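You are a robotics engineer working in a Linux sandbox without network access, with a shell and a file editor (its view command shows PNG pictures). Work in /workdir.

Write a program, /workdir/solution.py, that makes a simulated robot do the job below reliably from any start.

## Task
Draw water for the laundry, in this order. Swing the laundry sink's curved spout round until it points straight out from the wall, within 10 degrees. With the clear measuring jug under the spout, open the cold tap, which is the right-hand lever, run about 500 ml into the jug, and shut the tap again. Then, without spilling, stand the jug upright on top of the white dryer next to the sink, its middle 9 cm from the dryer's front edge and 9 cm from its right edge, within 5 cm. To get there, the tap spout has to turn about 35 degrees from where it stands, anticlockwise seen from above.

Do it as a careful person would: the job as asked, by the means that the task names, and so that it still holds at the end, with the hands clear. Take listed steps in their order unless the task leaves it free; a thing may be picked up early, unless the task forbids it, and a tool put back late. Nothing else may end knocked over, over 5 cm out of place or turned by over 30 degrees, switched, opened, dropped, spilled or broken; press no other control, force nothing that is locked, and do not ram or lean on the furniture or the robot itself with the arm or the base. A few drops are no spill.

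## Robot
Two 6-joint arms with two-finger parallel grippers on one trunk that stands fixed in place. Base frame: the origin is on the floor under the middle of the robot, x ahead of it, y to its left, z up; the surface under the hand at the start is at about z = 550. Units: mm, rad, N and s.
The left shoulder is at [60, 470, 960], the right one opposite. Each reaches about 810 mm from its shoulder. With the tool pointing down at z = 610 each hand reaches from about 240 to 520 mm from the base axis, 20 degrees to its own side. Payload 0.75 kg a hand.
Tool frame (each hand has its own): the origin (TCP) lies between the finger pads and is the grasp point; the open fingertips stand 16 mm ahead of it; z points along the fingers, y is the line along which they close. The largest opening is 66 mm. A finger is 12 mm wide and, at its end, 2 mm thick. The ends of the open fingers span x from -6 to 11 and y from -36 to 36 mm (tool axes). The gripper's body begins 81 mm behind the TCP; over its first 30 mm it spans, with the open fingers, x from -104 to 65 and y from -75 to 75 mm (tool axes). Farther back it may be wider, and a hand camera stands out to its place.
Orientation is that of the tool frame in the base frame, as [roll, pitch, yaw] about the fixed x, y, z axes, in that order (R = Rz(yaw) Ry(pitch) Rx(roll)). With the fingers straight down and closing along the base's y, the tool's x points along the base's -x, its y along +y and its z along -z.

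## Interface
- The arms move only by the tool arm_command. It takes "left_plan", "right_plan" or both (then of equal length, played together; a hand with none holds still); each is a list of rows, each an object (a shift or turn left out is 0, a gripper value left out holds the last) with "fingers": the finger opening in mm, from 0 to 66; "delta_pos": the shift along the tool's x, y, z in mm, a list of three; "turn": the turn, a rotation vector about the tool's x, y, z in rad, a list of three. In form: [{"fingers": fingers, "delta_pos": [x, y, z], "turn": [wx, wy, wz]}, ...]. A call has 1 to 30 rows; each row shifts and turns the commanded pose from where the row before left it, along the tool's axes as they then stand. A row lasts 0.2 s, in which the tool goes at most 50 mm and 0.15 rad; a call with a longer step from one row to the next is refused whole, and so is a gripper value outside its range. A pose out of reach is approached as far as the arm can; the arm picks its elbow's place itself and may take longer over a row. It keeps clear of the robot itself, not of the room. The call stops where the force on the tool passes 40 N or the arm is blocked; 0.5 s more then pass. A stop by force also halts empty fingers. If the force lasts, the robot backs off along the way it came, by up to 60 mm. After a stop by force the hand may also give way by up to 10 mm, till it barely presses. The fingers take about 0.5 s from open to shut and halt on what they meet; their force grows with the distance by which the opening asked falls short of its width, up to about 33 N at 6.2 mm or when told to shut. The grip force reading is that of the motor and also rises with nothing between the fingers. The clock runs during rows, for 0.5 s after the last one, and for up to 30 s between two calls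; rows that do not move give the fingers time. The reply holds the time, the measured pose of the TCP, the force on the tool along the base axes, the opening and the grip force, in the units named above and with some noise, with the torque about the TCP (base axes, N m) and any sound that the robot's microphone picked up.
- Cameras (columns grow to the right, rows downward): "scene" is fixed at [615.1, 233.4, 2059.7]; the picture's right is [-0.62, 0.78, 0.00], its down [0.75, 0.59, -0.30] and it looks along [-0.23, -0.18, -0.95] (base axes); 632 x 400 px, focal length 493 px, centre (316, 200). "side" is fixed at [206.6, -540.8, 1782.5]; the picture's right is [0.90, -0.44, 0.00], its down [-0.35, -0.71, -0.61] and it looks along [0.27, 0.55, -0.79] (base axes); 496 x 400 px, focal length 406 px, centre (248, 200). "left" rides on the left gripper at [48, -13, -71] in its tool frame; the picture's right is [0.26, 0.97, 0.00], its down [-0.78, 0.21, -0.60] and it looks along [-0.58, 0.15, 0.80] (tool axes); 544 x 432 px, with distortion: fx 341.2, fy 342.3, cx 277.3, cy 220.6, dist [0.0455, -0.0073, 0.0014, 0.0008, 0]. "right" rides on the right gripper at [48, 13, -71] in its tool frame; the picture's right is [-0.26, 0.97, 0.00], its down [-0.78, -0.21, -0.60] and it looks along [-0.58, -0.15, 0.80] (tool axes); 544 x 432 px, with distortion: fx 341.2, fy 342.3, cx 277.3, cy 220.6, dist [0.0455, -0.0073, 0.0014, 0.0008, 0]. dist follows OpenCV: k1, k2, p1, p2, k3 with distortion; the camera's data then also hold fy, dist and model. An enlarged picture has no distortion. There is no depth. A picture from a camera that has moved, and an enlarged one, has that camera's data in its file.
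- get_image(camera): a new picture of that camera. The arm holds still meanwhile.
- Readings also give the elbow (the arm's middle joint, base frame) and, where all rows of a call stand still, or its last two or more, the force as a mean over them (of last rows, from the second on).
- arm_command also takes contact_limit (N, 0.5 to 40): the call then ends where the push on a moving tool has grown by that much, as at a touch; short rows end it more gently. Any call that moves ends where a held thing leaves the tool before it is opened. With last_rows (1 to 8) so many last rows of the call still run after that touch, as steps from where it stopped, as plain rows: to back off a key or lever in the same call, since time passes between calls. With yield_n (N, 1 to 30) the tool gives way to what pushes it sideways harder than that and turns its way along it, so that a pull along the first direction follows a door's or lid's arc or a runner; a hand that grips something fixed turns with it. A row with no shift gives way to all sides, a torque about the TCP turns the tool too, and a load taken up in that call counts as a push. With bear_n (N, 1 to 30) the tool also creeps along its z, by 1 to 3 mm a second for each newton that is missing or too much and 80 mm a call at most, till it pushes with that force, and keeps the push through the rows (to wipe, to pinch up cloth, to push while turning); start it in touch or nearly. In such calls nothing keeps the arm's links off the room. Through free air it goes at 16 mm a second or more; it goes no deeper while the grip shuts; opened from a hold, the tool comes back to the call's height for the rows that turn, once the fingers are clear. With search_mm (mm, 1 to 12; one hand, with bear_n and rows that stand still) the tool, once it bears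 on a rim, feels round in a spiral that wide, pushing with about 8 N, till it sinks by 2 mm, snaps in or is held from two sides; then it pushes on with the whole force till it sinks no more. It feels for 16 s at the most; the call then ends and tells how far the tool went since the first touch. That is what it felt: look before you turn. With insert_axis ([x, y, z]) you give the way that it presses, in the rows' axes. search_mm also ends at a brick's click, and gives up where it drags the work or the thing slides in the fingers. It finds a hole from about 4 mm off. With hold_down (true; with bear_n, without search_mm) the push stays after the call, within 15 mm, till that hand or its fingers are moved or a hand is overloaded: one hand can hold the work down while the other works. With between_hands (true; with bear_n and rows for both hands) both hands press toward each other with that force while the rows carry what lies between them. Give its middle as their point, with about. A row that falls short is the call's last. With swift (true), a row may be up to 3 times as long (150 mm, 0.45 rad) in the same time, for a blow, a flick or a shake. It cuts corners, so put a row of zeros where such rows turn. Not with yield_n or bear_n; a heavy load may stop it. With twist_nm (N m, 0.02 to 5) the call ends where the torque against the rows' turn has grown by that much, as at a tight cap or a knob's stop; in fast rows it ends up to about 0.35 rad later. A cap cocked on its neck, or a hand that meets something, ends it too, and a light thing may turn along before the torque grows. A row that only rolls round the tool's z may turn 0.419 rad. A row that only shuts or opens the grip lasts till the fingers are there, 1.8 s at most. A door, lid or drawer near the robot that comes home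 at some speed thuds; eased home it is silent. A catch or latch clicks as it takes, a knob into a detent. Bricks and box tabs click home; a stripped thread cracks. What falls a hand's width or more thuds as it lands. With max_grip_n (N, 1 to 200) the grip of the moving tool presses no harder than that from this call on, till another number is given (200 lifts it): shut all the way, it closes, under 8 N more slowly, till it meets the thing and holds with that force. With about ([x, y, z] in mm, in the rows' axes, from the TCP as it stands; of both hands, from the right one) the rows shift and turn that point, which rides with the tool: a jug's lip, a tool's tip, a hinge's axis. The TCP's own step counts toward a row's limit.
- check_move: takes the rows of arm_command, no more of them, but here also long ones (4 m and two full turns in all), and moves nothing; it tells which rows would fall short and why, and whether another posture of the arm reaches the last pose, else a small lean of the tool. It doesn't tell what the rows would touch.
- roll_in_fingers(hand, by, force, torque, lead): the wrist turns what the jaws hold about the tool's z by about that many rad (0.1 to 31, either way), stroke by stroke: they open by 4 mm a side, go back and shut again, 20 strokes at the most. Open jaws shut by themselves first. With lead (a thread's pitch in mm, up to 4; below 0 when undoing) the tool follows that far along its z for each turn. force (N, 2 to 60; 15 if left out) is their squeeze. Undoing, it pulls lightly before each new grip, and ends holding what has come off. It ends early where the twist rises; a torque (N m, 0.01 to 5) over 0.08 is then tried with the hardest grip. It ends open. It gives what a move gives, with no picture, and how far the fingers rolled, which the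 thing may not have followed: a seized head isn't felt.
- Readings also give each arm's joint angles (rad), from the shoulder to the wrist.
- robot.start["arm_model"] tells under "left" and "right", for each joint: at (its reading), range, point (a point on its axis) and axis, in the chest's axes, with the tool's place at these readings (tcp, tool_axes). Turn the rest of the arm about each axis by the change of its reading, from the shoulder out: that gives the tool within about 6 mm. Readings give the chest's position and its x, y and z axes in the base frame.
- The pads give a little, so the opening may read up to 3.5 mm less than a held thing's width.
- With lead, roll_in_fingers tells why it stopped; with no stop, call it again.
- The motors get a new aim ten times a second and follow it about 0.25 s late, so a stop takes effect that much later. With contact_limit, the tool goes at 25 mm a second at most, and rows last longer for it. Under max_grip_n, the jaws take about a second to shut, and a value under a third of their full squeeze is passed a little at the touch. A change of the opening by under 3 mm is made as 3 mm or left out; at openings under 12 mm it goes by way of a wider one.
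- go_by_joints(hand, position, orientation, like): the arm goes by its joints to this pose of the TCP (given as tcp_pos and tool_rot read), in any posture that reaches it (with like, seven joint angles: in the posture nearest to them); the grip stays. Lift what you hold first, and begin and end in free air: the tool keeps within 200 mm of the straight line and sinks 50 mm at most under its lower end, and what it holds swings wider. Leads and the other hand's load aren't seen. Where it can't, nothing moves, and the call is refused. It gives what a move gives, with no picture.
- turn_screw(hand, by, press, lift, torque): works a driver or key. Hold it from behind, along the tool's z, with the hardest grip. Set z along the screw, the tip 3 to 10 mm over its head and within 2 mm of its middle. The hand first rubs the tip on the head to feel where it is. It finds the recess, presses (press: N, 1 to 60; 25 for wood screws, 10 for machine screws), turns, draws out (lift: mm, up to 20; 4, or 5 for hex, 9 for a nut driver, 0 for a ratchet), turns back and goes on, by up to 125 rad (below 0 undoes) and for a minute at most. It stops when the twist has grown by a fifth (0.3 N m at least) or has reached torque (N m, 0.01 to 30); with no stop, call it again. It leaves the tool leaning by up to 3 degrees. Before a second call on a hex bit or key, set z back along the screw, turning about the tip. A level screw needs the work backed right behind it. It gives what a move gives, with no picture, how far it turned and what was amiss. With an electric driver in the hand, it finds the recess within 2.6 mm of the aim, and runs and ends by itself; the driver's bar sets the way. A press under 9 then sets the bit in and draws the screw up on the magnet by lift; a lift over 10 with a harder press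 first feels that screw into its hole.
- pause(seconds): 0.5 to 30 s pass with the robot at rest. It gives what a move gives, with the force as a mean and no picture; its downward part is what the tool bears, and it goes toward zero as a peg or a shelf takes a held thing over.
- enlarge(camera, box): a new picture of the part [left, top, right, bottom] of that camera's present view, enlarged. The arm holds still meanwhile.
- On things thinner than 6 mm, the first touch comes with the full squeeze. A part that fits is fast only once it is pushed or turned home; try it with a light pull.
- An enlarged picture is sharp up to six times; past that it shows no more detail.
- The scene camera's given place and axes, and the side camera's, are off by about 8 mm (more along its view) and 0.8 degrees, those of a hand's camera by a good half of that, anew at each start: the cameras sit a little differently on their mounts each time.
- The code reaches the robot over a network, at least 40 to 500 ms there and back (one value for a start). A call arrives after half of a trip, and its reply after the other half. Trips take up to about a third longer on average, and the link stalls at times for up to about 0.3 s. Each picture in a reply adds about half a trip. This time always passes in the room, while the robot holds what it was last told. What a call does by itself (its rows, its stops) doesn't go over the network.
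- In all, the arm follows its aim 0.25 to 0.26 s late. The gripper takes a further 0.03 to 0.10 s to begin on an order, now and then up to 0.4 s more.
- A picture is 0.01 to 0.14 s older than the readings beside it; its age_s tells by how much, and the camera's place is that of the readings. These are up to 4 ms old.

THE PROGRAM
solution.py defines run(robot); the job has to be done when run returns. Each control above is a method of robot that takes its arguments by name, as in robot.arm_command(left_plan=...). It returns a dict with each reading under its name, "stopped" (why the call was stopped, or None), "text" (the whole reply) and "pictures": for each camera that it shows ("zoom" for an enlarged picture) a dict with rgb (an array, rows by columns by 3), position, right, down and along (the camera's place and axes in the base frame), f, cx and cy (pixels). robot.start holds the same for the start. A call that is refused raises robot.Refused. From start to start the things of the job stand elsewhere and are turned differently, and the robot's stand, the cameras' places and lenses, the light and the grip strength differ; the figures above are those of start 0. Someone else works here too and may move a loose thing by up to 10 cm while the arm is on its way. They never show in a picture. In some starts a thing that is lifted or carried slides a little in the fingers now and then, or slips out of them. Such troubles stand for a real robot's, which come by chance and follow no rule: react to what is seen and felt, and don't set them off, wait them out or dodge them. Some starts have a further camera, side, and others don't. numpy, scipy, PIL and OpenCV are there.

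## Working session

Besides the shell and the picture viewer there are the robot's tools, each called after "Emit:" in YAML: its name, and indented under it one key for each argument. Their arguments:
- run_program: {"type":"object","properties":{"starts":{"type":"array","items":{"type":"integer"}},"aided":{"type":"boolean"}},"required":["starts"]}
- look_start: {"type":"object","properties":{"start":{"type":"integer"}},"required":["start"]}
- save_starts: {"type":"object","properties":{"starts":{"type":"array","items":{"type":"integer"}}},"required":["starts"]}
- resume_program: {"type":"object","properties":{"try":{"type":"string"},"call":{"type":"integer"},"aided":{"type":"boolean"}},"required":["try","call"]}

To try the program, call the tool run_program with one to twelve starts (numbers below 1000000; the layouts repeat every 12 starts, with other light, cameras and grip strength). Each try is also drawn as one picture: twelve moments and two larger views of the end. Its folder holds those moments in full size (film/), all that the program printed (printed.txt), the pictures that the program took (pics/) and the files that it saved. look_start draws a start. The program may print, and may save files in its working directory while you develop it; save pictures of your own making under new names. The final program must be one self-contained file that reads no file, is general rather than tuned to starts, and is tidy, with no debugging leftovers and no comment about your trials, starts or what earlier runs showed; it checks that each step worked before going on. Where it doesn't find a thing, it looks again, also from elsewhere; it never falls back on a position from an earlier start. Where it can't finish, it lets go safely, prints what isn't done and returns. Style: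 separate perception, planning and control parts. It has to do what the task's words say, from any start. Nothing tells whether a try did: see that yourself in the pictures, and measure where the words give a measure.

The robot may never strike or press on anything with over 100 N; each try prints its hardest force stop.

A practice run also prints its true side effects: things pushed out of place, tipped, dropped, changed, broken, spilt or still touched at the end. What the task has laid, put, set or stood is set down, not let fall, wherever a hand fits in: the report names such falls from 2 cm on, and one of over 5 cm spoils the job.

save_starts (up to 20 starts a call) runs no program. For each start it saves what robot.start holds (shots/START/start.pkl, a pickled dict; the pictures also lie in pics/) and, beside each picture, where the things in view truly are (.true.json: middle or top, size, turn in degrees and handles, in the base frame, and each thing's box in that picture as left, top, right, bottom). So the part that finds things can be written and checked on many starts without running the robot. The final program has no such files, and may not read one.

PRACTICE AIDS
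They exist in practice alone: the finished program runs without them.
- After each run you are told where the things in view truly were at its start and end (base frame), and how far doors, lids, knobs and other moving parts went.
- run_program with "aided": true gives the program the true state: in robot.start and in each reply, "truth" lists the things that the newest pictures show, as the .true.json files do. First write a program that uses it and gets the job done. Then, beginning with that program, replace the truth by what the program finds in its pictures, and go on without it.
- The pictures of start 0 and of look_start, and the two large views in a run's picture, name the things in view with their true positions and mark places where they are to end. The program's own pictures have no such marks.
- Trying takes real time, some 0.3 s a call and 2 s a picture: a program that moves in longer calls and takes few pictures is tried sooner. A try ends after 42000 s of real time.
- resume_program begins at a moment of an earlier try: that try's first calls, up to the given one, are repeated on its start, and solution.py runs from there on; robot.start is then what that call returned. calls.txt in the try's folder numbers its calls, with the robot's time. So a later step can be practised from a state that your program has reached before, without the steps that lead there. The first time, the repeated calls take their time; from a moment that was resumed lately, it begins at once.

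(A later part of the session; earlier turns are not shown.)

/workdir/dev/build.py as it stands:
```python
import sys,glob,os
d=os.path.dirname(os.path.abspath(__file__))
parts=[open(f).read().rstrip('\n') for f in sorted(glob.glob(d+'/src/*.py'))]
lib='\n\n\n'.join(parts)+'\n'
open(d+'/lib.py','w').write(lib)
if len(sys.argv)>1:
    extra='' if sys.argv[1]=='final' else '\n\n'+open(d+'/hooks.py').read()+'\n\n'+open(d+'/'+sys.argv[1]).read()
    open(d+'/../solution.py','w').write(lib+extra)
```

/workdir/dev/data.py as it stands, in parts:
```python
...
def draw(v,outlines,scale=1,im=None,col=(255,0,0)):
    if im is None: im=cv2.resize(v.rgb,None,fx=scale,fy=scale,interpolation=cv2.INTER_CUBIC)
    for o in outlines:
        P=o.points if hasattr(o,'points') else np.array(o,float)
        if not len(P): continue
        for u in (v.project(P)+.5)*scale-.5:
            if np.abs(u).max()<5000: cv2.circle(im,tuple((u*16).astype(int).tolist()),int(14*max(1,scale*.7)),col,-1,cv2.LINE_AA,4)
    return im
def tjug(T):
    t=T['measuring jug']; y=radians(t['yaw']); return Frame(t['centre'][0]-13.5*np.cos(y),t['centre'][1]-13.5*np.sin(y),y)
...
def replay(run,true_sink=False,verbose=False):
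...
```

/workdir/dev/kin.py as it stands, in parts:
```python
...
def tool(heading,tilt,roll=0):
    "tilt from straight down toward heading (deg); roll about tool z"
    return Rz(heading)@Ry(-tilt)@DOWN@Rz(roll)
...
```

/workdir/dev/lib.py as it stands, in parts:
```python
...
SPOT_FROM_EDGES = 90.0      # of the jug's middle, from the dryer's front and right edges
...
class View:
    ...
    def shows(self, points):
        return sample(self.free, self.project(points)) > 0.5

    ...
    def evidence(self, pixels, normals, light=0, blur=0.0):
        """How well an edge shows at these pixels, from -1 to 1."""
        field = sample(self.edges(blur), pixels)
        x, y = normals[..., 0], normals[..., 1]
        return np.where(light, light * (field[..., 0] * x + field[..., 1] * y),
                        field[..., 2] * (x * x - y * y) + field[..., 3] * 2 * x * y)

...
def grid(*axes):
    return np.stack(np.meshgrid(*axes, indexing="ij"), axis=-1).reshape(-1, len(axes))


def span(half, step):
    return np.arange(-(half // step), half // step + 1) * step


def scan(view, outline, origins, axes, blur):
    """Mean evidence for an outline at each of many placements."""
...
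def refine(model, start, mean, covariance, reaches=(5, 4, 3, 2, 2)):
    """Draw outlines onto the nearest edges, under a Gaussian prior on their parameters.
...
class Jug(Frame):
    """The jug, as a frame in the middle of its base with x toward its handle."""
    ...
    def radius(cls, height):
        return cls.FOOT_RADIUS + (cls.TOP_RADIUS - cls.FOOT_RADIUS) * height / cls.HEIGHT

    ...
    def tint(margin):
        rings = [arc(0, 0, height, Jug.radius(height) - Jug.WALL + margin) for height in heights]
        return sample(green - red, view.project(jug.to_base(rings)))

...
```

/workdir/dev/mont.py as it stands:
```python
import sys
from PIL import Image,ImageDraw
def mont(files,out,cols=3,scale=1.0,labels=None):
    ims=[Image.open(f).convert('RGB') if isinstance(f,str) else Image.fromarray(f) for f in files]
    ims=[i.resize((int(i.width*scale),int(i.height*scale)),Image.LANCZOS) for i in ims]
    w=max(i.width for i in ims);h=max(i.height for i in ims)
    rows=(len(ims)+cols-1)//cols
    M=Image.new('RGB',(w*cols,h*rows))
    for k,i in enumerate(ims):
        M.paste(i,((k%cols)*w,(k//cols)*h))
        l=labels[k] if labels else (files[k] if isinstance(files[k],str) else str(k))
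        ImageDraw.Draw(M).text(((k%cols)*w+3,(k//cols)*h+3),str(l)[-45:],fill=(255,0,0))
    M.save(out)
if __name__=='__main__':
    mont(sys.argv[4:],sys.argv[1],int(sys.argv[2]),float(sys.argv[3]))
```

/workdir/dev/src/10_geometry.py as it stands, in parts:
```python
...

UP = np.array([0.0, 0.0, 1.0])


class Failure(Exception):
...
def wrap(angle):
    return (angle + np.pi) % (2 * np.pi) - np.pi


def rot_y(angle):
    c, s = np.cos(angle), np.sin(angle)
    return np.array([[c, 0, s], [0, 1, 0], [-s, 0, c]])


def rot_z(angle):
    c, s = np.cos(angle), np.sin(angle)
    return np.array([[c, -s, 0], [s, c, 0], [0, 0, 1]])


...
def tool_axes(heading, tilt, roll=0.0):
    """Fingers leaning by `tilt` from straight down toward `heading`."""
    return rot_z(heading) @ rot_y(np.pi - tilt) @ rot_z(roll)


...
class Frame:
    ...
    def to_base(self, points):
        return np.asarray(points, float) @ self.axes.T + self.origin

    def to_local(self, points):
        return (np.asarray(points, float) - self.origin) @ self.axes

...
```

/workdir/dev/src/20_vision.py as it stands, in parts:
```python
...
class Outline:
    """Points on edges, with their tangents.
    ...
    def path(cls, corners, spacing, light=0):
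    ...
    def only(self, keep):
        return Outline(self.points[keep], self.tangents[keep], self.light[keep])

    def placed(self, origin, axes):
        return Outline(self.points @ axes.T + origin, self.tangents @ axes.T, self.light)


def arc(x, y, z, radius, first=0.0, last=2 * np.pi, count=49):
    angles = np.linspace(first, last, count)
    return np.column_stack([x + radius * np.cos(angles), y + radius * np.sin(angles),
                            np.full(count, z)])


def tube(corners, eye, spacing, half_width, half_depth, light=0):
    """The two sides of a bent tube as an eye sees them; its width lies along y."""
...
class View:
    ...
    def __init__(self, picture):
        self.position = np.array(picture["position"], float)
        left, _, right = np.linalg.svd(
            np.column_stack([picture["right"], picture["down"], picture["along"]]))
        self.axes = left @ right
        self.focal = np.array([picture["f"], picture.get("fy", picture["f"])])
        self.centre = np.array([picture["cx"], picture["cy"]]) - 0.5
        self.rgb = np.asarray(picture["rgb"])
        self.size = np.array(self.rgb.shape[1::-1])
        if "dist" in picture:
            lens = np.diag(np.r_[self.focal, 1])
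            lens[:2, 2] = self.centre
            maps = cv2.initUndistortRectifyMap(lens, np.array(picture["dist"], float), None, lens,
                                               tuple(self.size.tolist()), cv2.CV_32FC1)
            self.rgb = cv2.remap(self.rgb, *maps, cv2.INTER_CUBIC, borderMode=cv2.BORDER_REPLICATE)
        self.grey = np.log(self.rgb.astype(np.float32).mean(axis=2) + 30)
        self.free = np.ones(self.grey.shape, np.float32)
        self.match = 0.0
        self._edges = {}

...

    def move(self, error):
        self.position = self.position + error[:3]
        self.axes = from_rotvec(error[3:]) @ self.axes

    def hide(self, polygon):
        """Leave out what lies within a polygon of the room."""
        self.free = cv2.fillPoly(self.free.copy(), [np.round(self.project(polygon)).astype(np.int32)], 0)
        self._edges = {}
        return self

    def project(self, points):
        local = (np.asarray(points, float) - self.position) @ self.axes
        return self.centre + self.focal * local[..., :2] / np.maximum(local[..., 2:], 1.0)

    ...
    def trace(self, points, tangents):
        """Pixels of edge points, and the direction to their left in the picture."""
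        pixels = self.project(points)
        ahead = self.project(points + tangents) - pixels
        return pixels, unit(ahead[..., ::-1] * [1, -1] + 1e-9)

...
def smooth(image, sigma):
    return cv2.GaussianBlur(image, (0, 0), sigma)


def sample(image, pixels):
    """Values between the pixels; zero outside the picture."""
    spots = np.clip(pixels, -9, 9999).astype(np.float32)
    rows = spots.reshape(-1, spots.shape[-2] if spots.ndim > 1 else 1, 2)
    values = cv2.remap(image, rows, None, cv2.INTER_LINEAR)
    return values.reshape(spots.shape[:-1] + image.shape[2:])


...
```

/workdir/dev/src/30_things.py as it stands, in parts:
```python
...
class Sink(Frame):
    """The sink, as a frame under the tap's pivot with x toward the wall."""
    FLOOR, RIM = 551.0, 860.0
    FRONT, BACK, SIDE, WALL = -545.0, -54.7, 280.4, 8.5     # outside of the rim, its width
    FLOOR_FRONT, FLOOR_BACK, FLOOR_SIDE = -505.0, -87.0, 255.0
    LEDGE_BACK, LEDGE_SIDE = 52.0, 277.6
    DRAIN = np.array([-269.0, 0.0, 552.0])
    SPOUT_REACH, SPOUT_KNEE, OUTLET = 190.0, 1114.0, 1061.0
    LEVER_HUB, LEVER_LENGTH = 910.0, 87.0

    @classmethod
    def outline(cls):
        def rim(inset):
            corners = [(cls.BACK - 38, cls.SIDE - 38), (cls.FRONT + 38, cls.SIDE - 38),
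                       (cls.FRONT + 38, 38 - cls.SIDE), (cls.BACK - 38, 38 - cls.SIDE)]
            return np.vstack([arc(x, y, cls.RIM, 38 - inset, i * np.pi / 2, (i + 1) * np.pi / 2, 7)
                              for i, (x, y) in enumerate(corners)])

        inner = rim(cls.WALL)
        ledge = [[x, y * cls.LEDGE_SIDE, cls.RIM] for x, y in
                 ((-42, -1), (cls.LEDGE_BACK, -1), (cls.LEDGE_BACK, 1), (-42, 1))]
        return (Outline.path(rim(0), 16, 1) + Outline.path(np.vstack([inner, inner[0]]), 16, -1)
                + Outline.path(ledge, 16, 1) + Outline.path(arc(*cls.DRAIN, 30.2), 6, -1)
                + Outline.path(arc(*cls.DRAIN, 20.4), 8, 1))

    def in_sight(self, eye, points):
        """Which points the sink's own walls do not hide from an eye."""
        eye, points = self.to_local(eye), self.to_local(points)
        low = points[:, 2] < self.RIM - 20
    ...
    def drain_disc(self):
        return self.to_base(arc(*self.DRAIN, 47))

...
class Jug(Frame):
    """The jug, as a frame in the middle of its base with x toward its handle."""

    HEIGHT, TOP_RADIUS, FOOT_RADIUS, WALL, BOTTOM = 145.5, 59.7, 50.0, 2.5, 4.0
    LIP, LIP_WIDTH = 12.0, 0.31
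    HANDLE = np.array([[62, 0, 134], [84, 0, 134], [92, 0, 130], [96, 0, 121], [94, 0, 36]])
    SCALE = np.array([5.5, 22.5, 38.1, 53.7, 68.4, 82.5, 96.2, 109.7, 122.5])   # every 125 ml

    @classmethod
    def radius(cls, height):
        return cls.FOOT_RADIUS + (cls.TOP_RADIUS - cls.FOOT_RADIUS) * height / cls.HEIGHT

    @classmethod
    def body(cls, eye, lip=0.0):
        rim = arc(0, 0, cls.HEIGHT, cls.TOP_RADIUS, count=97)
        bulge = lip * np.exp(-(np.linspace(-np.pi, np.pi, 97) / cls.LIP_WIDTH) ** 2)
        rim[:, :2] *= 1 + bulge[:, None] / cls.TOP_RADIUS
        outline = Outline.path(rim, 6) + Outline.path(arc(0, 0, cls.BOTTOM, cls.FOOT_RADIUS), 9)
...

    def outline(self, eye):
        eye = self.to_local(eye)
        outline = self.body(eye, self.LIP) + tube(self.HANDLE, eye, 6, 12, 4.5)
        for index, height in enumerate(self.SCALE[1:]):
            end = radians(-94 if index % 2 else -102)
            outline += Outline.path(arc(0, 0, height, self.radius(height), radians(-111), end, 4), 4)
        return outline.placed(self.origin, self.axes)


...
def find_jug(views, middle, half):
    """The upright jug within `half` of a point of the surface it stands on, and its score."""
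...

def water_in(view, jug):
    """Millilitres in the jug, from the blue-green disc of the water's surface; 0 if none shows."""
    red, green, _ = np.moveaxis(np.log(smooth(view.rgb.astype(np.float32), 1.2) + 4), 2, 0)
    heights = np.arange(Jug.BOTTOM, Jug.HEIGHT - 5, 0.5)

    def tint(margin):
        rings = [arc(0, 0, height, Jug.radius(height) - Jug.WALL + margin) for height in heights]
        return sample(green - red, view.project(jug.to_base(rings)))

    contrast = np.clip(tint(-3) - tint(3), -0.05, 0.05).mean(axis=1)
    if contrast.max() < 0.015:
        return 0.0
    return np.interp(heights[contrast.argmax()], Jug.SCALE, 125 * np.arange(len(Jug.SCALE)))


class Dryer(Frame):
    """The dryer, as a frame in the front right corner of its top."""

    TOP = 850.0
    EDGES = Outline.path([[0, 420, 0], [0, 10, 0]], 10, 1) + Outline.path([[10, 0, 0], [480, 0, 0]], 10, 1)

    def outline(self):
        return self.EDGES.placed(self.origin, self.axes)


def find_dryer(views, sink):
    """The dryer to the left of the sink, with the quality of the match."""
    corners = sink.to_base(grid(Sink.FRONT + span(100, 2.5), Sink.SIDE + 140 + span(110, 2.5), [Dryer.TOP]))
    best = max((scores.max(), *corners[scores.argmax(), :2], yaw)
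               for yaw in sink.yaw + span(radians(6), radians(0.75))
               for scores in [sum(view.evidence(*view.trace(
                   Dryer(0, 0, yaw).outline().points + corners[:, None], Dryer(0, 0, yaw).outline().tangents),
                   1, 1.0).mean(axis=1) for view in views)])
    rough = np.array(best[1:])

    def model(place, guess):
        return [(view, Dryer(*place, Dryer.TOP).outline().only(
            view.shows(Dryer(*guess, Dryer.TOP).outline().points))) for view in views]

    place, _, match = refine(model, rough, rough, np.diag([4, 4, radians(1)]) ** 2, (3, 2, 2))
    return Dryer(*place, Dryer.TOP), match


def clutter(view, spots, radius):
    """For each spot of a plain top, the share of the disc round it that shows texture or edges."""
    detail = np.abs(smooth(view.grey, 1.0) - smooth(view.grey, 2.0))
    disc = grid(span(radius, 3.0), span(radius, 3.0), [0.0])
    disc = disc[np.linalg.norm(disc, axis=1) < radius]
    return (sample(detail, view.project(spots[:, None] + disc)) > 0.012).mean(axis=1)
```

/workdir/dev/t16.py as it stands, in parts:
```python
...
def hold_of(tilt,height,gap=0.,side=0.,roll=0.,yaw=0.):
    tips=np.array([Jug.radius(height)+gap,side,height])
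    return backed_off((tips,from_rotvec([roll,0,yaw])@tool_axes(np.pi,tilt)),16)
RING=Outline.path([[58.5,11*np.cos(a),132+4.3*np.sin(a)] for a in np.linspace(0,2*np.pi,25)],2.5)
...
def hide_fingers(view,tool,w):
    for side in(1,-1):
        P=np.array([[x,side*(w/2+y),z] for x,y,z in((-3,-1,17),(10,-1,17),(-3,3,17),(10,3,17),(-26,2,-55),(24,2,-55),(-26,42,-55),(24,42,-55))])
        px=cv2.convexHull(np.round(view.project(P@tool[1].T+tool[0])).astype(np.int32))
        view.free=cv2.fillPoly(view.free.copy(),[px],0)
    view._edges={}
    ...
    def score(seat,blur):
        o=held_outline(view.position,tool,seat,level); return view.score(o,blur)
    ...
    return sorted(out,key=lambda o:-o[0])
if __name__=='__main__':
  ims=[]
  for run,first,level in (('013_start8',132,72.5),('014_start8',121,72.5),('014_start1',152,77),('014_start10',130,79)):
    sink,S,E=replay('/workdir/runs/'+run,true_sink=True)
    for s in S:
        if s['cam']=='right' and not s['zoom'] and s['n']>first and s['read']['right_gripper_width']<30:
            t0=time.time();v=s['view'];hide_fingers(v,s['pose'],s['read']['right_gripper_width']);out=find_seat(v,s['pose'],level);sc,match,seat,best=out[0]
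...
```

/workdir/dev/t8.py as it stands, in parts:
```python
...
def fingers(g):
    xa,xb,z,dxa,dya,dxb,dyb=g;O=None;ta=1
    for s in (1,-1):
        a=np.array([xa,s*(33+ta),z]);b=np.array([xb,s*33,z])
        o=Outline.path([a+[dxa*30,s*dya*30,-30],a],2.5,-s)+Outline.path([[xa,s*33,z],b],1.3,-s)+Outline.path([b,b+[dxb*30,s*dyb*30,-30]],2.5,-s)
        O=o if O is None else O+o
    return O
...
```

```bash
cd /workdir/dev; python3 - <<'E'
import re
s=open('src/20_vision.py').read()
s=s.replace('''        self.free = np.ones(self.grey.shape, np.float32)
        self.match = 0.0
''','''        self.free = np.ones(self.grey.shape, np.float32)
        self.match = 0.0
''')
s=s.replace('''    def move(self, error):''','''    def tint(self):
        """Per pixel: green over red, which water raises."""
        red, green, _ = np.moveaxis(np.log(smooth(self.rgb.astype(np.float32), 1.2) + 4), 2, 0)
        return green - red

    def move(self, error):''')
s=s.replace('''    def hide(self, polygon):
        """Leave out what lies within a polygon of the room."""
        self.free = cv2.fillPoly(self.free.copy(), [np.round(self.project(polygon)).astype(np.int32)], 0)
''','''    def hide(self, corners):
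        """Leave out what a convex shape in the room covers."""
        hull = cv2.convexHull(np.round(self.project(corners)).astype(np.int32))
        self.free = cv2.fillPoly(self.free.copy(), [hull], 0)
''')
open('src/20_vision.py','w').write(s)
E
python3 build.py
cat > t19.py <<'E'
from t16 import *
def evid(v,tint,tool,seat,level):
    position,axes=hold_of(*seat)
    axes=tool[1]@axes.T; origin=tool[0]-axes@position
    ring=Outline.path(arc(*(origin+level*axes[:,2]),Jug.radius(level)-Jug.WALL),4)
    px,n=v.trace(ring.points,ring.tangents); c=px.mean(0); n=n*np.sign(np.sum(n*(px-c),1))[:,None]
    ok=(sample(v.free,px+6*n)>.9)&(sample(v.free,px-3*n)>.9)
    d=np.clip((sample(tint,px-1*n)-sample(tint,px+6*n))/0.04,-1,1)
    return (d*ok).sum()/(ok.sum()+15)
if __name__=='__main__':
  ims=[]
  import matplotlib; matplotlib.use('Agg'); import matplotlib.pyplot as plt
  fig,ax=plt.subplots(3,6,figsize=(18,9)); k=0
  for run,first,level in (('013_start8',132,72.5),('014_start1',152,77),('014_start10',130,79)):
    sink,S,E=replay('/workdir/runs/'+run,true_sink=True)
    for s in S:
        if s['cam']=='right' and not s['zoom'] and s['n']>first and s['read']['right_gripper_width']<30 and s['n']!=141 and k<6:
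            v=s['view'];hide_fingers(v,s['pose'],s['read']['right_gripper_width']);tint=v.tint()
            T=np.arange(35,90,2.);H=np.arange(72,132,2.)
            A=np.array([[evid(v,tint,s['pose'],(radians(t),h,0),level) for t in T] for h in H])
            def rest(t,h):
                position,axes=hold_of(radians(t),h,0); axes=s['pose'][1]@axes.T; origin=s['pose'][0]-axes@position; e=(v.position-origin)@axes
                body=Jug.body(e,Jug.LIP); body=body.only(body.points[:,2]>8)+RING+tube([[95,0,118],[93,0,40]],e,5,11.3,4.5)
                return v.score(body.placed(origin,axes),2.)
            B=np.array([[rest(t,h) for t in T] for h in H])
            ax[0,k].imshow(v.rgb); ax[0,k].set_title(f"{run} {s['n']} tilt {s['truth']['measuring jug']['tilt']}")
            for a,M in ((ax[1,k],A),(ax[2,k],B)): plt.colorbar(a.imshow(M,origin='lower',extent=[T[0]-1,T[-1]+1,H[0]-1,H[-1]+1]))
            k+=1
  plt.tight_layout(); plt.savefig('m.png',dpi=75)
E
python3 t19.py
```

```text
Traceback (most recent call last):
  File "/workdir/dev/t19.py", line 12, in <module>
    import matplotlib; matplotlib.use('Agg'); import matplotlib.pyplot as plt
    ^^^^^^^^^^^^^^^^^
ModuleNotFoundError: No module named 'matplotlib'
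```

```bash
cd /workdir/dev; python3 - <<'E'
s=open('t19.py').read()
s=s.replace("  import matplotlib; matplotlib.use('Agg'); import matplotlib.pyplot as plt\n  fig,ax=plt.subplots(3,6,figsize=(18,9)); k=0\n","  k=0;labs=[]\n")
a=s.index("            ax[0,k]"); b=s.index("            k+=1")
s=s[:a]+'''            ims.append(cv2.resize(v.rgb,(272,216))); labs.append(f"{run} {s['n']} tilt {s['truth']['measuring jug']['tilt']}")
            for M in (A,B,B+0.4*A):
                i,j=np.unravel_index(M.argmax(),M.shape)
                ims.append(cv2.resize(cv2.applyColorMap(np.uint8(255*(M-M.min())/np.ptp(M))[::-1],cv2.COLORMAP_VIRIDIS)[...,::-1],(272,216),interpolation=cv2.INTER_NEAREST)); labs.append(f'max {M.max():.2f} min {M.min():.2f} t {T[j]} h {H[i]}')
'''+s[b:]
s=s.replace("  plt.tight_layout(); plt.savefig('m.png',dpi=75)","  mont(ims,'m.png',4,1,labs)")
open('t19.py','w').write(s)
E
python3 t19.py
```

```text
(no output)
```

View /workdir/dev/m.png

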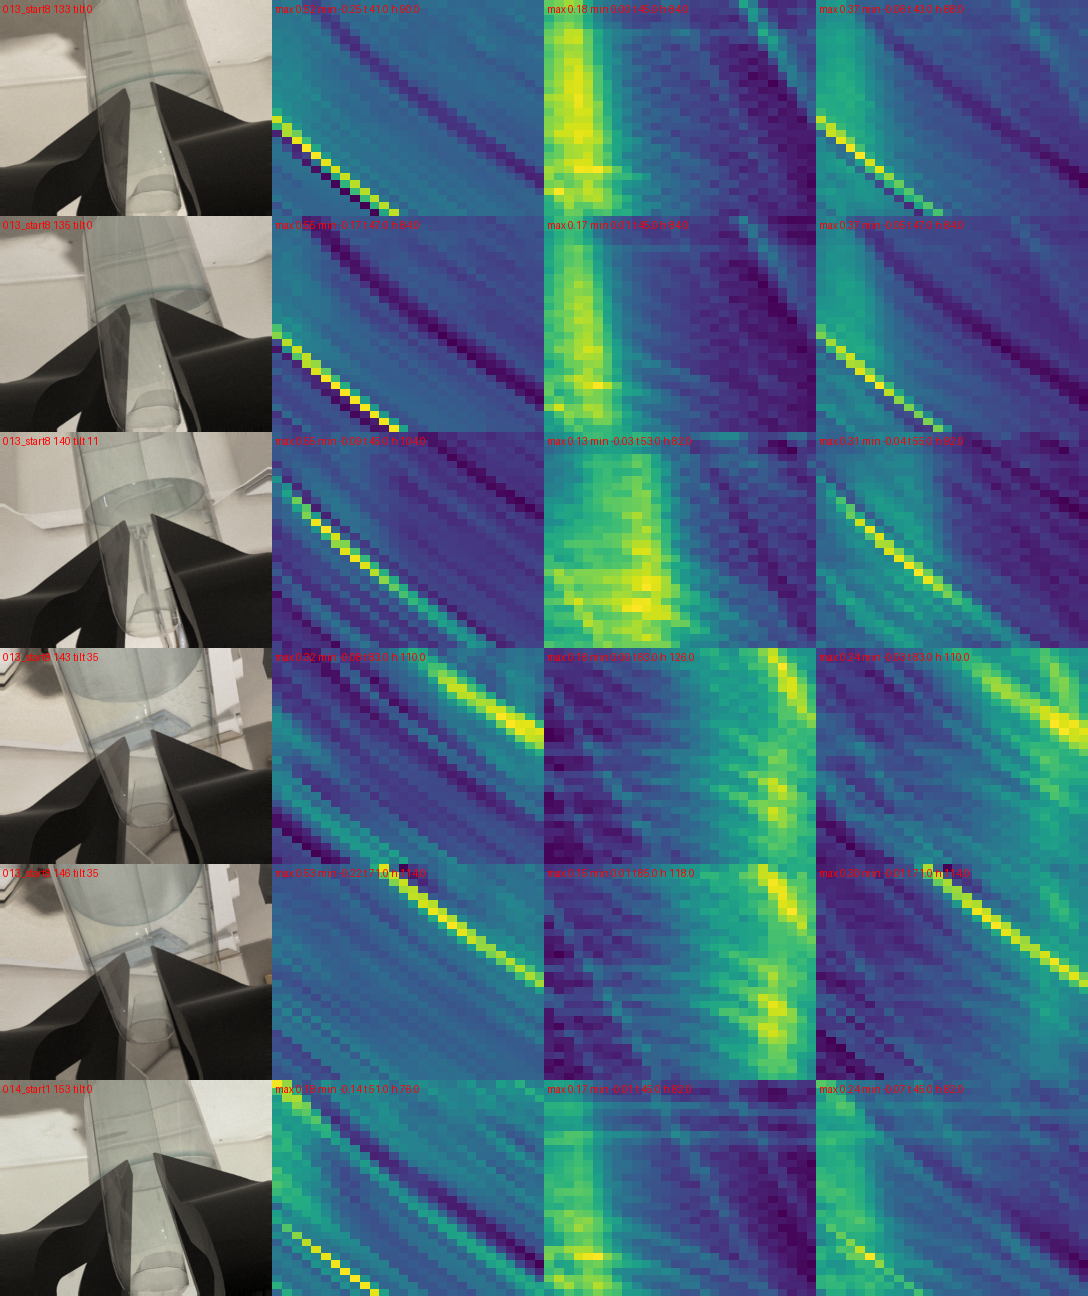

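```bash
cd /workdir/dev; cp -r src src_v1; python3 - <<'E'
s=open('src/30_things.py').read()
a=s.index('def water_in'); b=s.index('class Dryer')
s=s[:a]+'''def water_in(view, jug):
    """Millilitres in the jug, from the blue-green disc of the water's surface; 0 if none shows."""
    heights, tint = np.arange(Jug.BOTTOM, Jug.HEIGHT - 5, 0.5), view.tint()

    def round_edge(margin):
        rings = [arc(0, 0, height, Jug.radius(height) - Jug.WALL + margin) for height in heights]
        return sample(tint, view.project(jug.to_base(rings)))

    contrast = np.clip(round_edge(-3) - round_edge(3), -0.05, 0.05).mean(axis=1)
    if contrast.max() < 0.015:
        return 0.0
    return np.interp(heights[contrast.argmax()], Jug.SCALE, Jug.VOLUMES)


class Seat:
    """How the hand sits on the jug: across its handle, with the fingertips propped on its wall.

    `tilt` is the angle between the fingers and the jug's axis, `height` that of the fingertips.
    """

    TILT, HEIGHT = radians(45), 82.0

    def __init__(self, tilt=TILT, height=HEIGHT):
        self.tilt, self.height = tilt, height
        axes = tool_axes(np.pi, tilt)
        self.hold = np.array([Jug.radius(height) - 1, 0, height]) - FINGERTIP * axes[:, 2], axes

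    def jug_pose(self, tool):
        axes = tool[1] @ self.hold[1].T
        return tool[0] - axes @ self.hold[0], axes

    def has_slid(self):
        return self.tilt > self.TILT + radians(7) or self.height > self.HEIGHT + 10


def find_seat(view, tool, opening, volume):
    """The hand's seat on the jug, from its own camera, with the score of the match.

    The jug's sides and handle tell the tilt; the water's edge, which stays level, the height.
    """
    finger = np.array([[-3, -1, 17], [10, -1, 17], [-3, 3, 17], [10, 3, 17],
                       [-26, 2, -55], [24, 2, -55], [-26, 42, -55], [24, 42, -55]])
    for side in (1, -1):
        view.hide((finger + [0, opening / 2, 0]) * [1, side, 1] @ tool[1].T + tool[0])
    seats = [Seat(*pair) for pair in grid(radians(np.arange(37, 90, 1.5)), np.arange(72, 130, 1.2))]
    origins, axes = map(np.array, zip(*(seat.jug_pose(tool) for seat in seats)))
    origin, upright = Seat().jug_pose(tool)
    scores = scan(view, Jug.from_handle((view.position - origin) @ upright), origins, axes, 2.0)

    level = np.interp(volume, Jug.VOLUMES, Jug.SCALE)
    edge = Outline.path(arc(0, 0, 0, Jug.radius(level) - Jug.WALL), 6)
    middles = origins + level * axes[:, :, 2]
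    pixels, inward = view.trace(edge.points + middles[:, None], edge.tangents)
    inside, outside, tint = pixels + inward, pixels - 6 * inward, view.tint()
    seen = (sample(view.free, inside) > 0.9) & (sample(view.free, outside) > 0.9)
    contrast = np.clip((sample(tint, inside) - sample(tint, outside)) / 0.04, -1, 1)
    scores += 0.3 * (contrast * seen).sum(axis=1) / (seen.sum(axis=1) + 10)
    return seats[scores.argmax()], scores.max()


'''+s[b:]
s=s.replace('''    SCALE = np.array([5.5, 22.5, 38.1, 53.7, 68.4, 82.5, 96.2, 109.7, 122.5])   # every 125 ml
''','''    SCALE = np.array([5.5, 22.5, 38.1, 53.7, 68.4, 82.5, 96.2, 109.7, 122.5])
    VOLUMES = 125.0 * np.arange(len(SCALE))     # ml at these marks
    WEIGHT = 1.3                                # N, empty
''')
s=s.replace('''    def outline(self, eye):
        eye = self.to_local(eye)
''','''    @classmethod
    def from_handle(cls, eye):
        """What an eye close behind the handle sees."""
        body = cls.body(eye, cls.LIP)
        root = arc(0, 0, 0, 1, count=25)[:, [2, 0, 1]] * [0, 11, 4.3] + [58.5, 0, 132]
        return (body.only(body.points[:, 2] > 2 * cls.BOTTOM) + Outline.path(root, 2.5)
                + tube(cls.HANDLE[-2:] - [1, 0, 0], eye, 5, 11.3, 4.5))

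    def outline(self, eye):
        eye = self.to_local(eye)
''')
a=s.index('class Dryer'); b=s.index('def clutter')
s=s[:a]+'''class Dryer(Frame):
    """The dryer, as a frame in the front right corner of its top."""

    TOP = 850.0
    EDGES = (Outline.path([[0, 420, 0], [0, 10, 0]], 10, 1)
             + Outline.path([[10, 0, 0], [480, 0, 0]], 10, 1))

    def outline(self):
        return self.EDGES.placed(self.origin, self.axes)

    def asked_spot(self):
        return self.to_base([SPOT_FROM_EDGES, SPOT_FROM_EDGES, 0])


def find_dryer(view, sink):
    """The dryer to the left of the sink, with the quality of the match."""
    corners = sink.to_base(grid(Sink.FRONT + span(100, 2.5), Sink.SIDE + 140 + span(110, 2.5),
                                [Dryer.TOP]))
    candidates = []
    for yaw in sink.yaw + span(radians(6), radians(0.75)):
        edges = Dryer(0, 0, yaw).outline()
        scores = view.evidence(*view.trace(edges.points + corners[:, None], edges.tangents),
                               edges.light, 1.0).mean(axis=1)
        candidates.append((scores.max(), *corners[scores.argmax(), :2], yaw))
    rough = np.array(max(candidates)[1:])

    def model(place, guess):
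        keep = view.shows(Dryer(*guess, Dryer.TOP).outline().points)
        return [(view, Dryer(*place, Dryer.TOP).outline().only(keep))]

    place, _, match = refine(model, rough, rough, np.diag([4, 4, radians(1)]) ** 2, (3, 2, 2))
    return Dryer(*place, Dryer.TOP), match


'''+s[b:]
open('src/30_things.py','w').write(s)
s=open('src/10_geometry.py').read()
s=s.replace("UP = np.array([0.0, 0.0, 1.0])\n","UP = np.array([0.0, 0.0, 1.0])\nFINGERTIP = 16.0            # ahead of the TCP\n")
open('src/10_geometry.py','w').write(s)
E
python3 build.py
cat > t20.py <<'E'
from data import *
import time
for run,first,vol in (('013_start8',132,535),('014_start8',121,535),('014_start1',152,575),('014_start10',130,590)):
    sink,S,E=replay('/workdir/runs/'+run,true_sink=True)
    for s in S:
        if s['cam']=='right' and not s['zoom'] and s['n']>first and s['read']['right_gripper_width']<30:
            t0=time.time(); seat,sc=find_seat(s['view'],s['pose'],s['read']['right_gripper_width'],vol)
            print(run,s['n'],'true',s['truth']['measuring jug']['tilt'],'tilt %.1f h %.1f score %.2f  %.2fs'%(np.degrees(seat.tilt),seat.height,sc,time.time()-t0))
    # right eye alone before the grasp
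    z=[s for s in S if s['cam']=='right' and s['zoom'] and s['n']<first][-1]; t=tjug(z['truth'])
    j,sc=find_jug([z['view'].hide(sink.drain_disc())],t.origin+[8,-6,551],25); print('  alone',j.origin[:2]-t.origin[:2],np.degrees(wrap(j.yaw-t.yaw)).round(1),round(sc,2))
E
python3 t20.py
```

```text
013_start8 133 true 0 tilt 44.5 h 85.2 score 0.32  0.14s
013_start8 135 true 0 tilt 43.0 h 87.6 score 0.31  0.12s
013_start8 140 true 11 tilt 46.0 h 102.0 score 0.27  0.11s
013_start8 143 true 35 tilt 82.0 h 112.8 score 0.21  0.12s
013_start8 146 true 35 tilt 68.5 h 117.6 score 0.25  0.12s
  alone [11.3  8. ] 0.7 0.39
014_start8 122 true 0 tilt 37.0 h 93.6 score 0.30  0.13s
  alone [3.2 6.2] 1.1 0.33
014_start1 153 true 0 tilt 44.5 h 82.8 score 0.20  0.11s
  alone [11.7  3.4] 0.1 0.44
014_start10 131 true 0 tilt 44.5 h 85.2 score 0.24  0.11s
  alone [29.9 22.5] 24.5 0.44
```

```bash
cd /workdir/dev; cat > t21.py <<'E'
from data import *
ims=[]
for run in ('013_start8','014_start1','014_start10'):
    sink,S,E=replay('/workdir/runs/'+run,true_sink=True)
    s=[s for s in S if s['cam']=='right'][0]; v=s['view']; d,m=find_dryer(v,sink)
    print(run,d.origin,np.degrees(d.yaw).round(1),m)
    im=draw(v,[d.outline(),arc(*d.asked_spot(),50),arc(*d.asked_spot(),70)]); ims.append(im)
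    # top view of the dryer
    P=d.to_base(grid(np.arange(0,300,1.),np.arange(0,300,1.),[0.])); px=v.project(P).reshape(300,300,2).astype(np.float32)
    detail=np.abs(smooth(v.grey,1.0)-smooth(v.grey,2.0)); c=np.log(smooth(v.rgb.astype(np.float32),2)+4); yel=c[...,0]-c[...,2]
    top=lambda I: cv2.remap(I,px,None,cv2.INTER_LINEAR)[::-1,::-1]
    a=top(v.rgb); b=np.uint8(np.clip(top(detail)/0.012*128,0,255)); y=top(yel); y=np.uint8(np.clip((y-np.median(y[200:,200:]))*1000+128,0,255))
    ims.append(np.hstack([a,np.dstack([b]*3)])); ims.append(np.dstack([y]*3))
mont(ims,'m.png',3,0.75)
E
python3 t21.py
```

```text
013_start8 [245.2 110.7 850. ] -0.2 0.6218727651582889
014_start1 [243.5 159.7 850. ] 0.1 0.6930470395625294
014_start10 [247.5  57.7 850. ] 0.0 0.6067190623822433
```

View /workdir/dev/m.png

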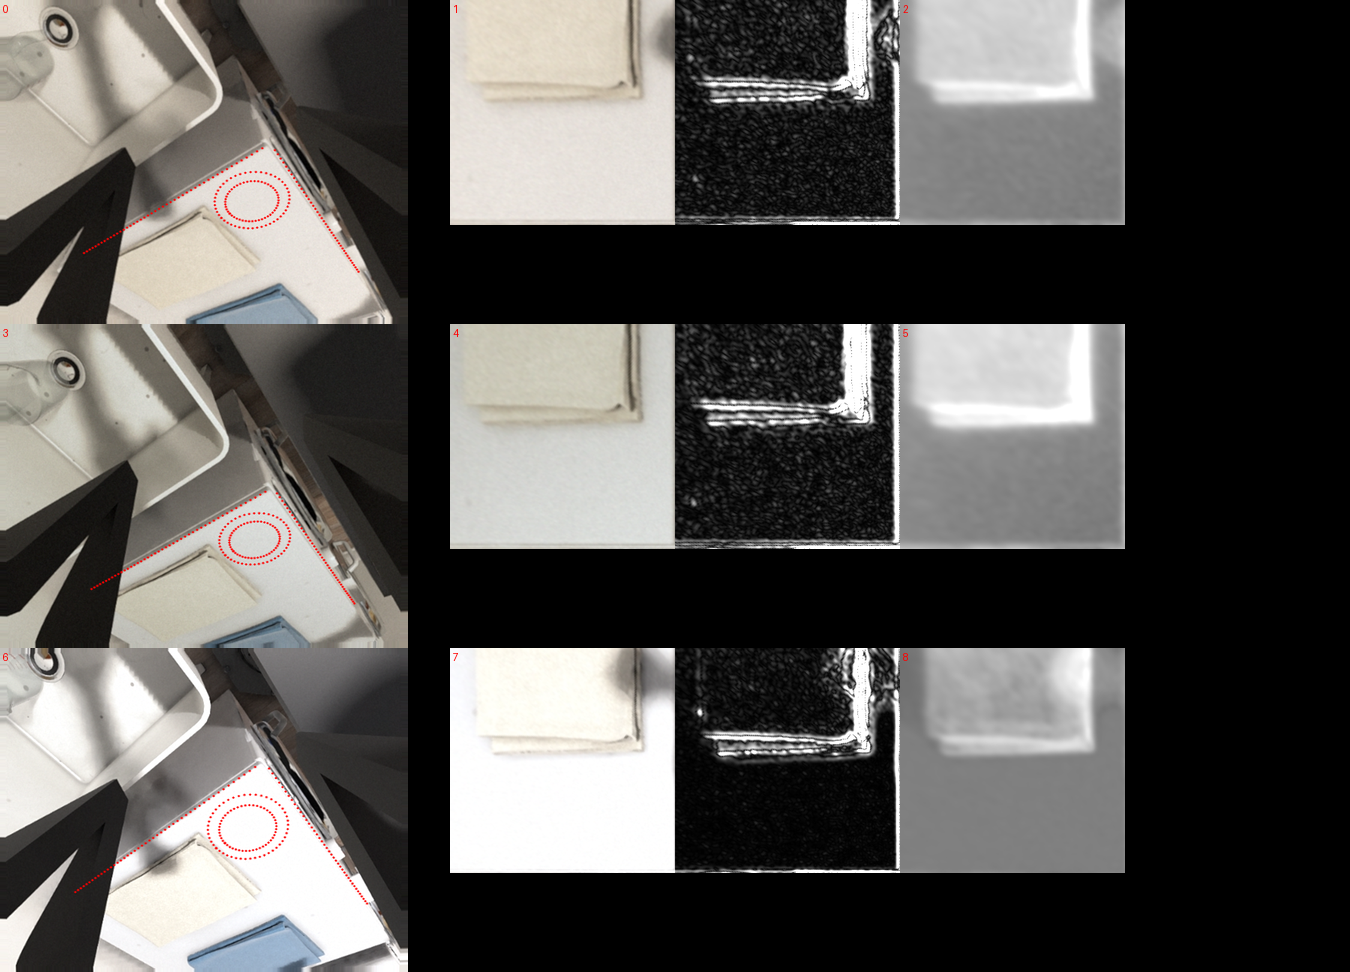

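```bash
cd /workdir/dev; python3 - <<'E'
s=open('src/30_things.py').read()
a=s.index('class Seat'); b=s.index('class Dryer')
s=s[:a]+'''class Seat:
    """How the hand sits on the jug: across its handle, with the fingertips propped on its wall.

    `tilt` is the angle between the fingers and the jug's axis, `height` that of the fingertips.
    The rest is the small play of the jug between the fingers.
    """

    TILT, HEIGHT = radians(45), 82.0
    PLAY = np.array([radians(3), 3.0, 2.0, 2.0, radians(1.5), radians(2)])

    def __init__(self, tilt=TILT, height=HEIGHT, gap=0.0, side=0.0, roll=0.0, yaw=0.0):
        self.tilt, self.height = tilt, height
        axes = rot_z(yaw) @ rot_x(roll) @ tool_axes(np.pi, tilt)
        tips = np.array([Jug.radius(height) - 1 + gap, side, height])
        self.hold = tips - FINGERTIP * axes[:, 2], axes

    def jug_pose(self, tool):
        axes = tool[1] @ self.hold[1].T
        return tool[0] - axes @ self.hold[0], axes

    def has_slid(self):
        return self.tilt > self.TILT + radians(7) or self.height > self.HEIGHT + 10


def find_seat(view, tool, opening, volume):
    """The hand's seat on the jug, from its own camera, with the score of the match.

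    The water's edge, which stays level, tells how far the jug has sunk in the fingers;
    the jug's sides and handle tell how much of that is tilt.
    """
    finger = np.array([[-3, -1, 17], [10, -1, 17], [-3, 3, 17], [10, 3, 17],
                       [-26, 2, -55], [24, 2, -55], [-26, 42, -55], [24, 42, -55]])
    for side in (1, -1):
        view.hide((finger + [0, opening / 2, 0]) * [1, side, 1] @ tool[1].T + tool[0])
    level = np.interp(volume, Jug.VOLUMES, Jug.SCALE)
    water = Outline.path(arc(0, 0, 0, Jug.radius(level) - Jug.WALL), 5)
    origin, axes = Seat().jug_pose(tool)
    body = Jug.from_handle((view.position - origin) @ axes)

    def surface(seat):
        origin, axes = Seat(*seat).jug_pose(tool)
        return origin + level * axes[:, 2]

    def outline(seat):
        return body.placed(*Seat(*seat).jug_pose(tool)) + water.placed(surface(seat), np.eye(3))

    def model(seat, guess):
        return [(view, outline(seat).only(view.shows(outline(guess).points)))]

    tilts, heights = radians(np.arange(43, 90, 6.0)), np.arange(70, 130, 0.5)
    middles = np.array([surface(seat) for seat in grid(tilts, heights)])
    pixels, inward = view.trace(water.points + middles[:, None], water.tangents)
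    inside, outside, tint = pixels + inward, pixels - 6 * inward, view.tint()
    seen = (sample(view.free, inside) > 0.9) & (sample(view.free, outside) > 0.9)
    contrast = np.clip((sample(tint, inside) - sample(tint, outside)) / 0.04, -1, 1)
    best = ((contrast * seen).sum(axis=1) / (seen.sum(axis=1) + 10)).argmax()
    misfit = np.abs(middles[:, 2] - middles[best, 2]).reshape(len(tilts), -1)
    found = []
    for tilt, row in zip(tilts, misfit):
        if row.min() < 1.5:
            start = np.array([tilt, heights[row.argmin()], 0, 0, 0, 0])
            seat = refine(model, start, start, np.diag(Seat.PLAY ** 2), (9, 6, 4, 3, 2))[0]
            found.append((view.score(outline(seat)), *seat[:2]))
    DBG[:]=found
    score, tilt, height = max(found)
    return Seat(tilt, height), score
DBG=[]


'''+s[b:]
open('src/30_things.py','w').write(s)
s=open('src/10_geometry.py').read()
s=s.replace('''def rot_y(angle):''','''def rot_x(angle):
    c, s = np.cos(angle), np.sin(angle)
    return np.array([[1, 0, 0], [0, c, -s], [0, s, c]])


def rot_y(angle):''')
open('src/10_geometry.py','w').write(s)
s=open('t20.py').read()
s=s[:s.index('    # right eye')].replace("time.time()-t0))","time.time()-t0),[(round(float(a),2),round(np.degrees(b)),round(c)) for a,b,c in DBG])")
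open('t20.py','w').write(s)
E
python3 build.py; python3 t20.py
```

```text
013_start8 133 true 0 tilt 44.5 h 84.2 score 0.23  0.10s [(0.23, 44, 84), (0.23, 45, 84), (0.14, 53, 75), (0.15, 57, 72)]
013_start8 135 true 0 tilt 45.1 h 84.2 score 0.20  0.09s [(0.2, 45, 84), (0.2, 45, 84), (0.13, 52, 77), (0.13, 57, 72)]
013_start8 140 true 11 tilt 56.3 h 91.2 score 0.24  0.13s [(0.23, 47, 101), (0.22, 51, 96), (0.24, 55, 92), (0.24, 56, 91), (0.22, 63, 85), (0.12, 72, 77), (0.11, 77, 71)]
013_start8 143 true 35 tilt 80.3 h 111.0 score 0.18  0.11s [(0.09, 58, 130), (0.12, 64, 125), (0.14, 69, 121), (0.17, 75, 116), (0.18, 80, 111), (0.17, 86, 106)]
013_start8 146 true 35 tilt 75.6 h 110.4 score 0.20  0.11s [(0.18, 57, 129), (0.17, 61, 124), (0.18, 67, 119), (0.2, 76, 110), (0.18, 79, 109), (0.14, 85, 106)]
014_start8 122 true 0 tilt 44.0 h 83.3 score 0.21  0.09s [(0.21, 44, 83), (0.21, 44, 83), (0.14, 51, 76), (0.13, 57, 71)]
014_start1 153 true 0 tilt 44.2 h 82.0 score 0.18  0.09s [(0.18, 44, 82), (0.18, 44, 82), (0.11, 55, 71)]
014_start10 131 true 0 tilt 45.0 h 83.4 score 0.18  0.09s [(0.17, 44, 85), (0.18, 45, 83), (0.1, 54, 75), (0.1, 57, 72)]
```

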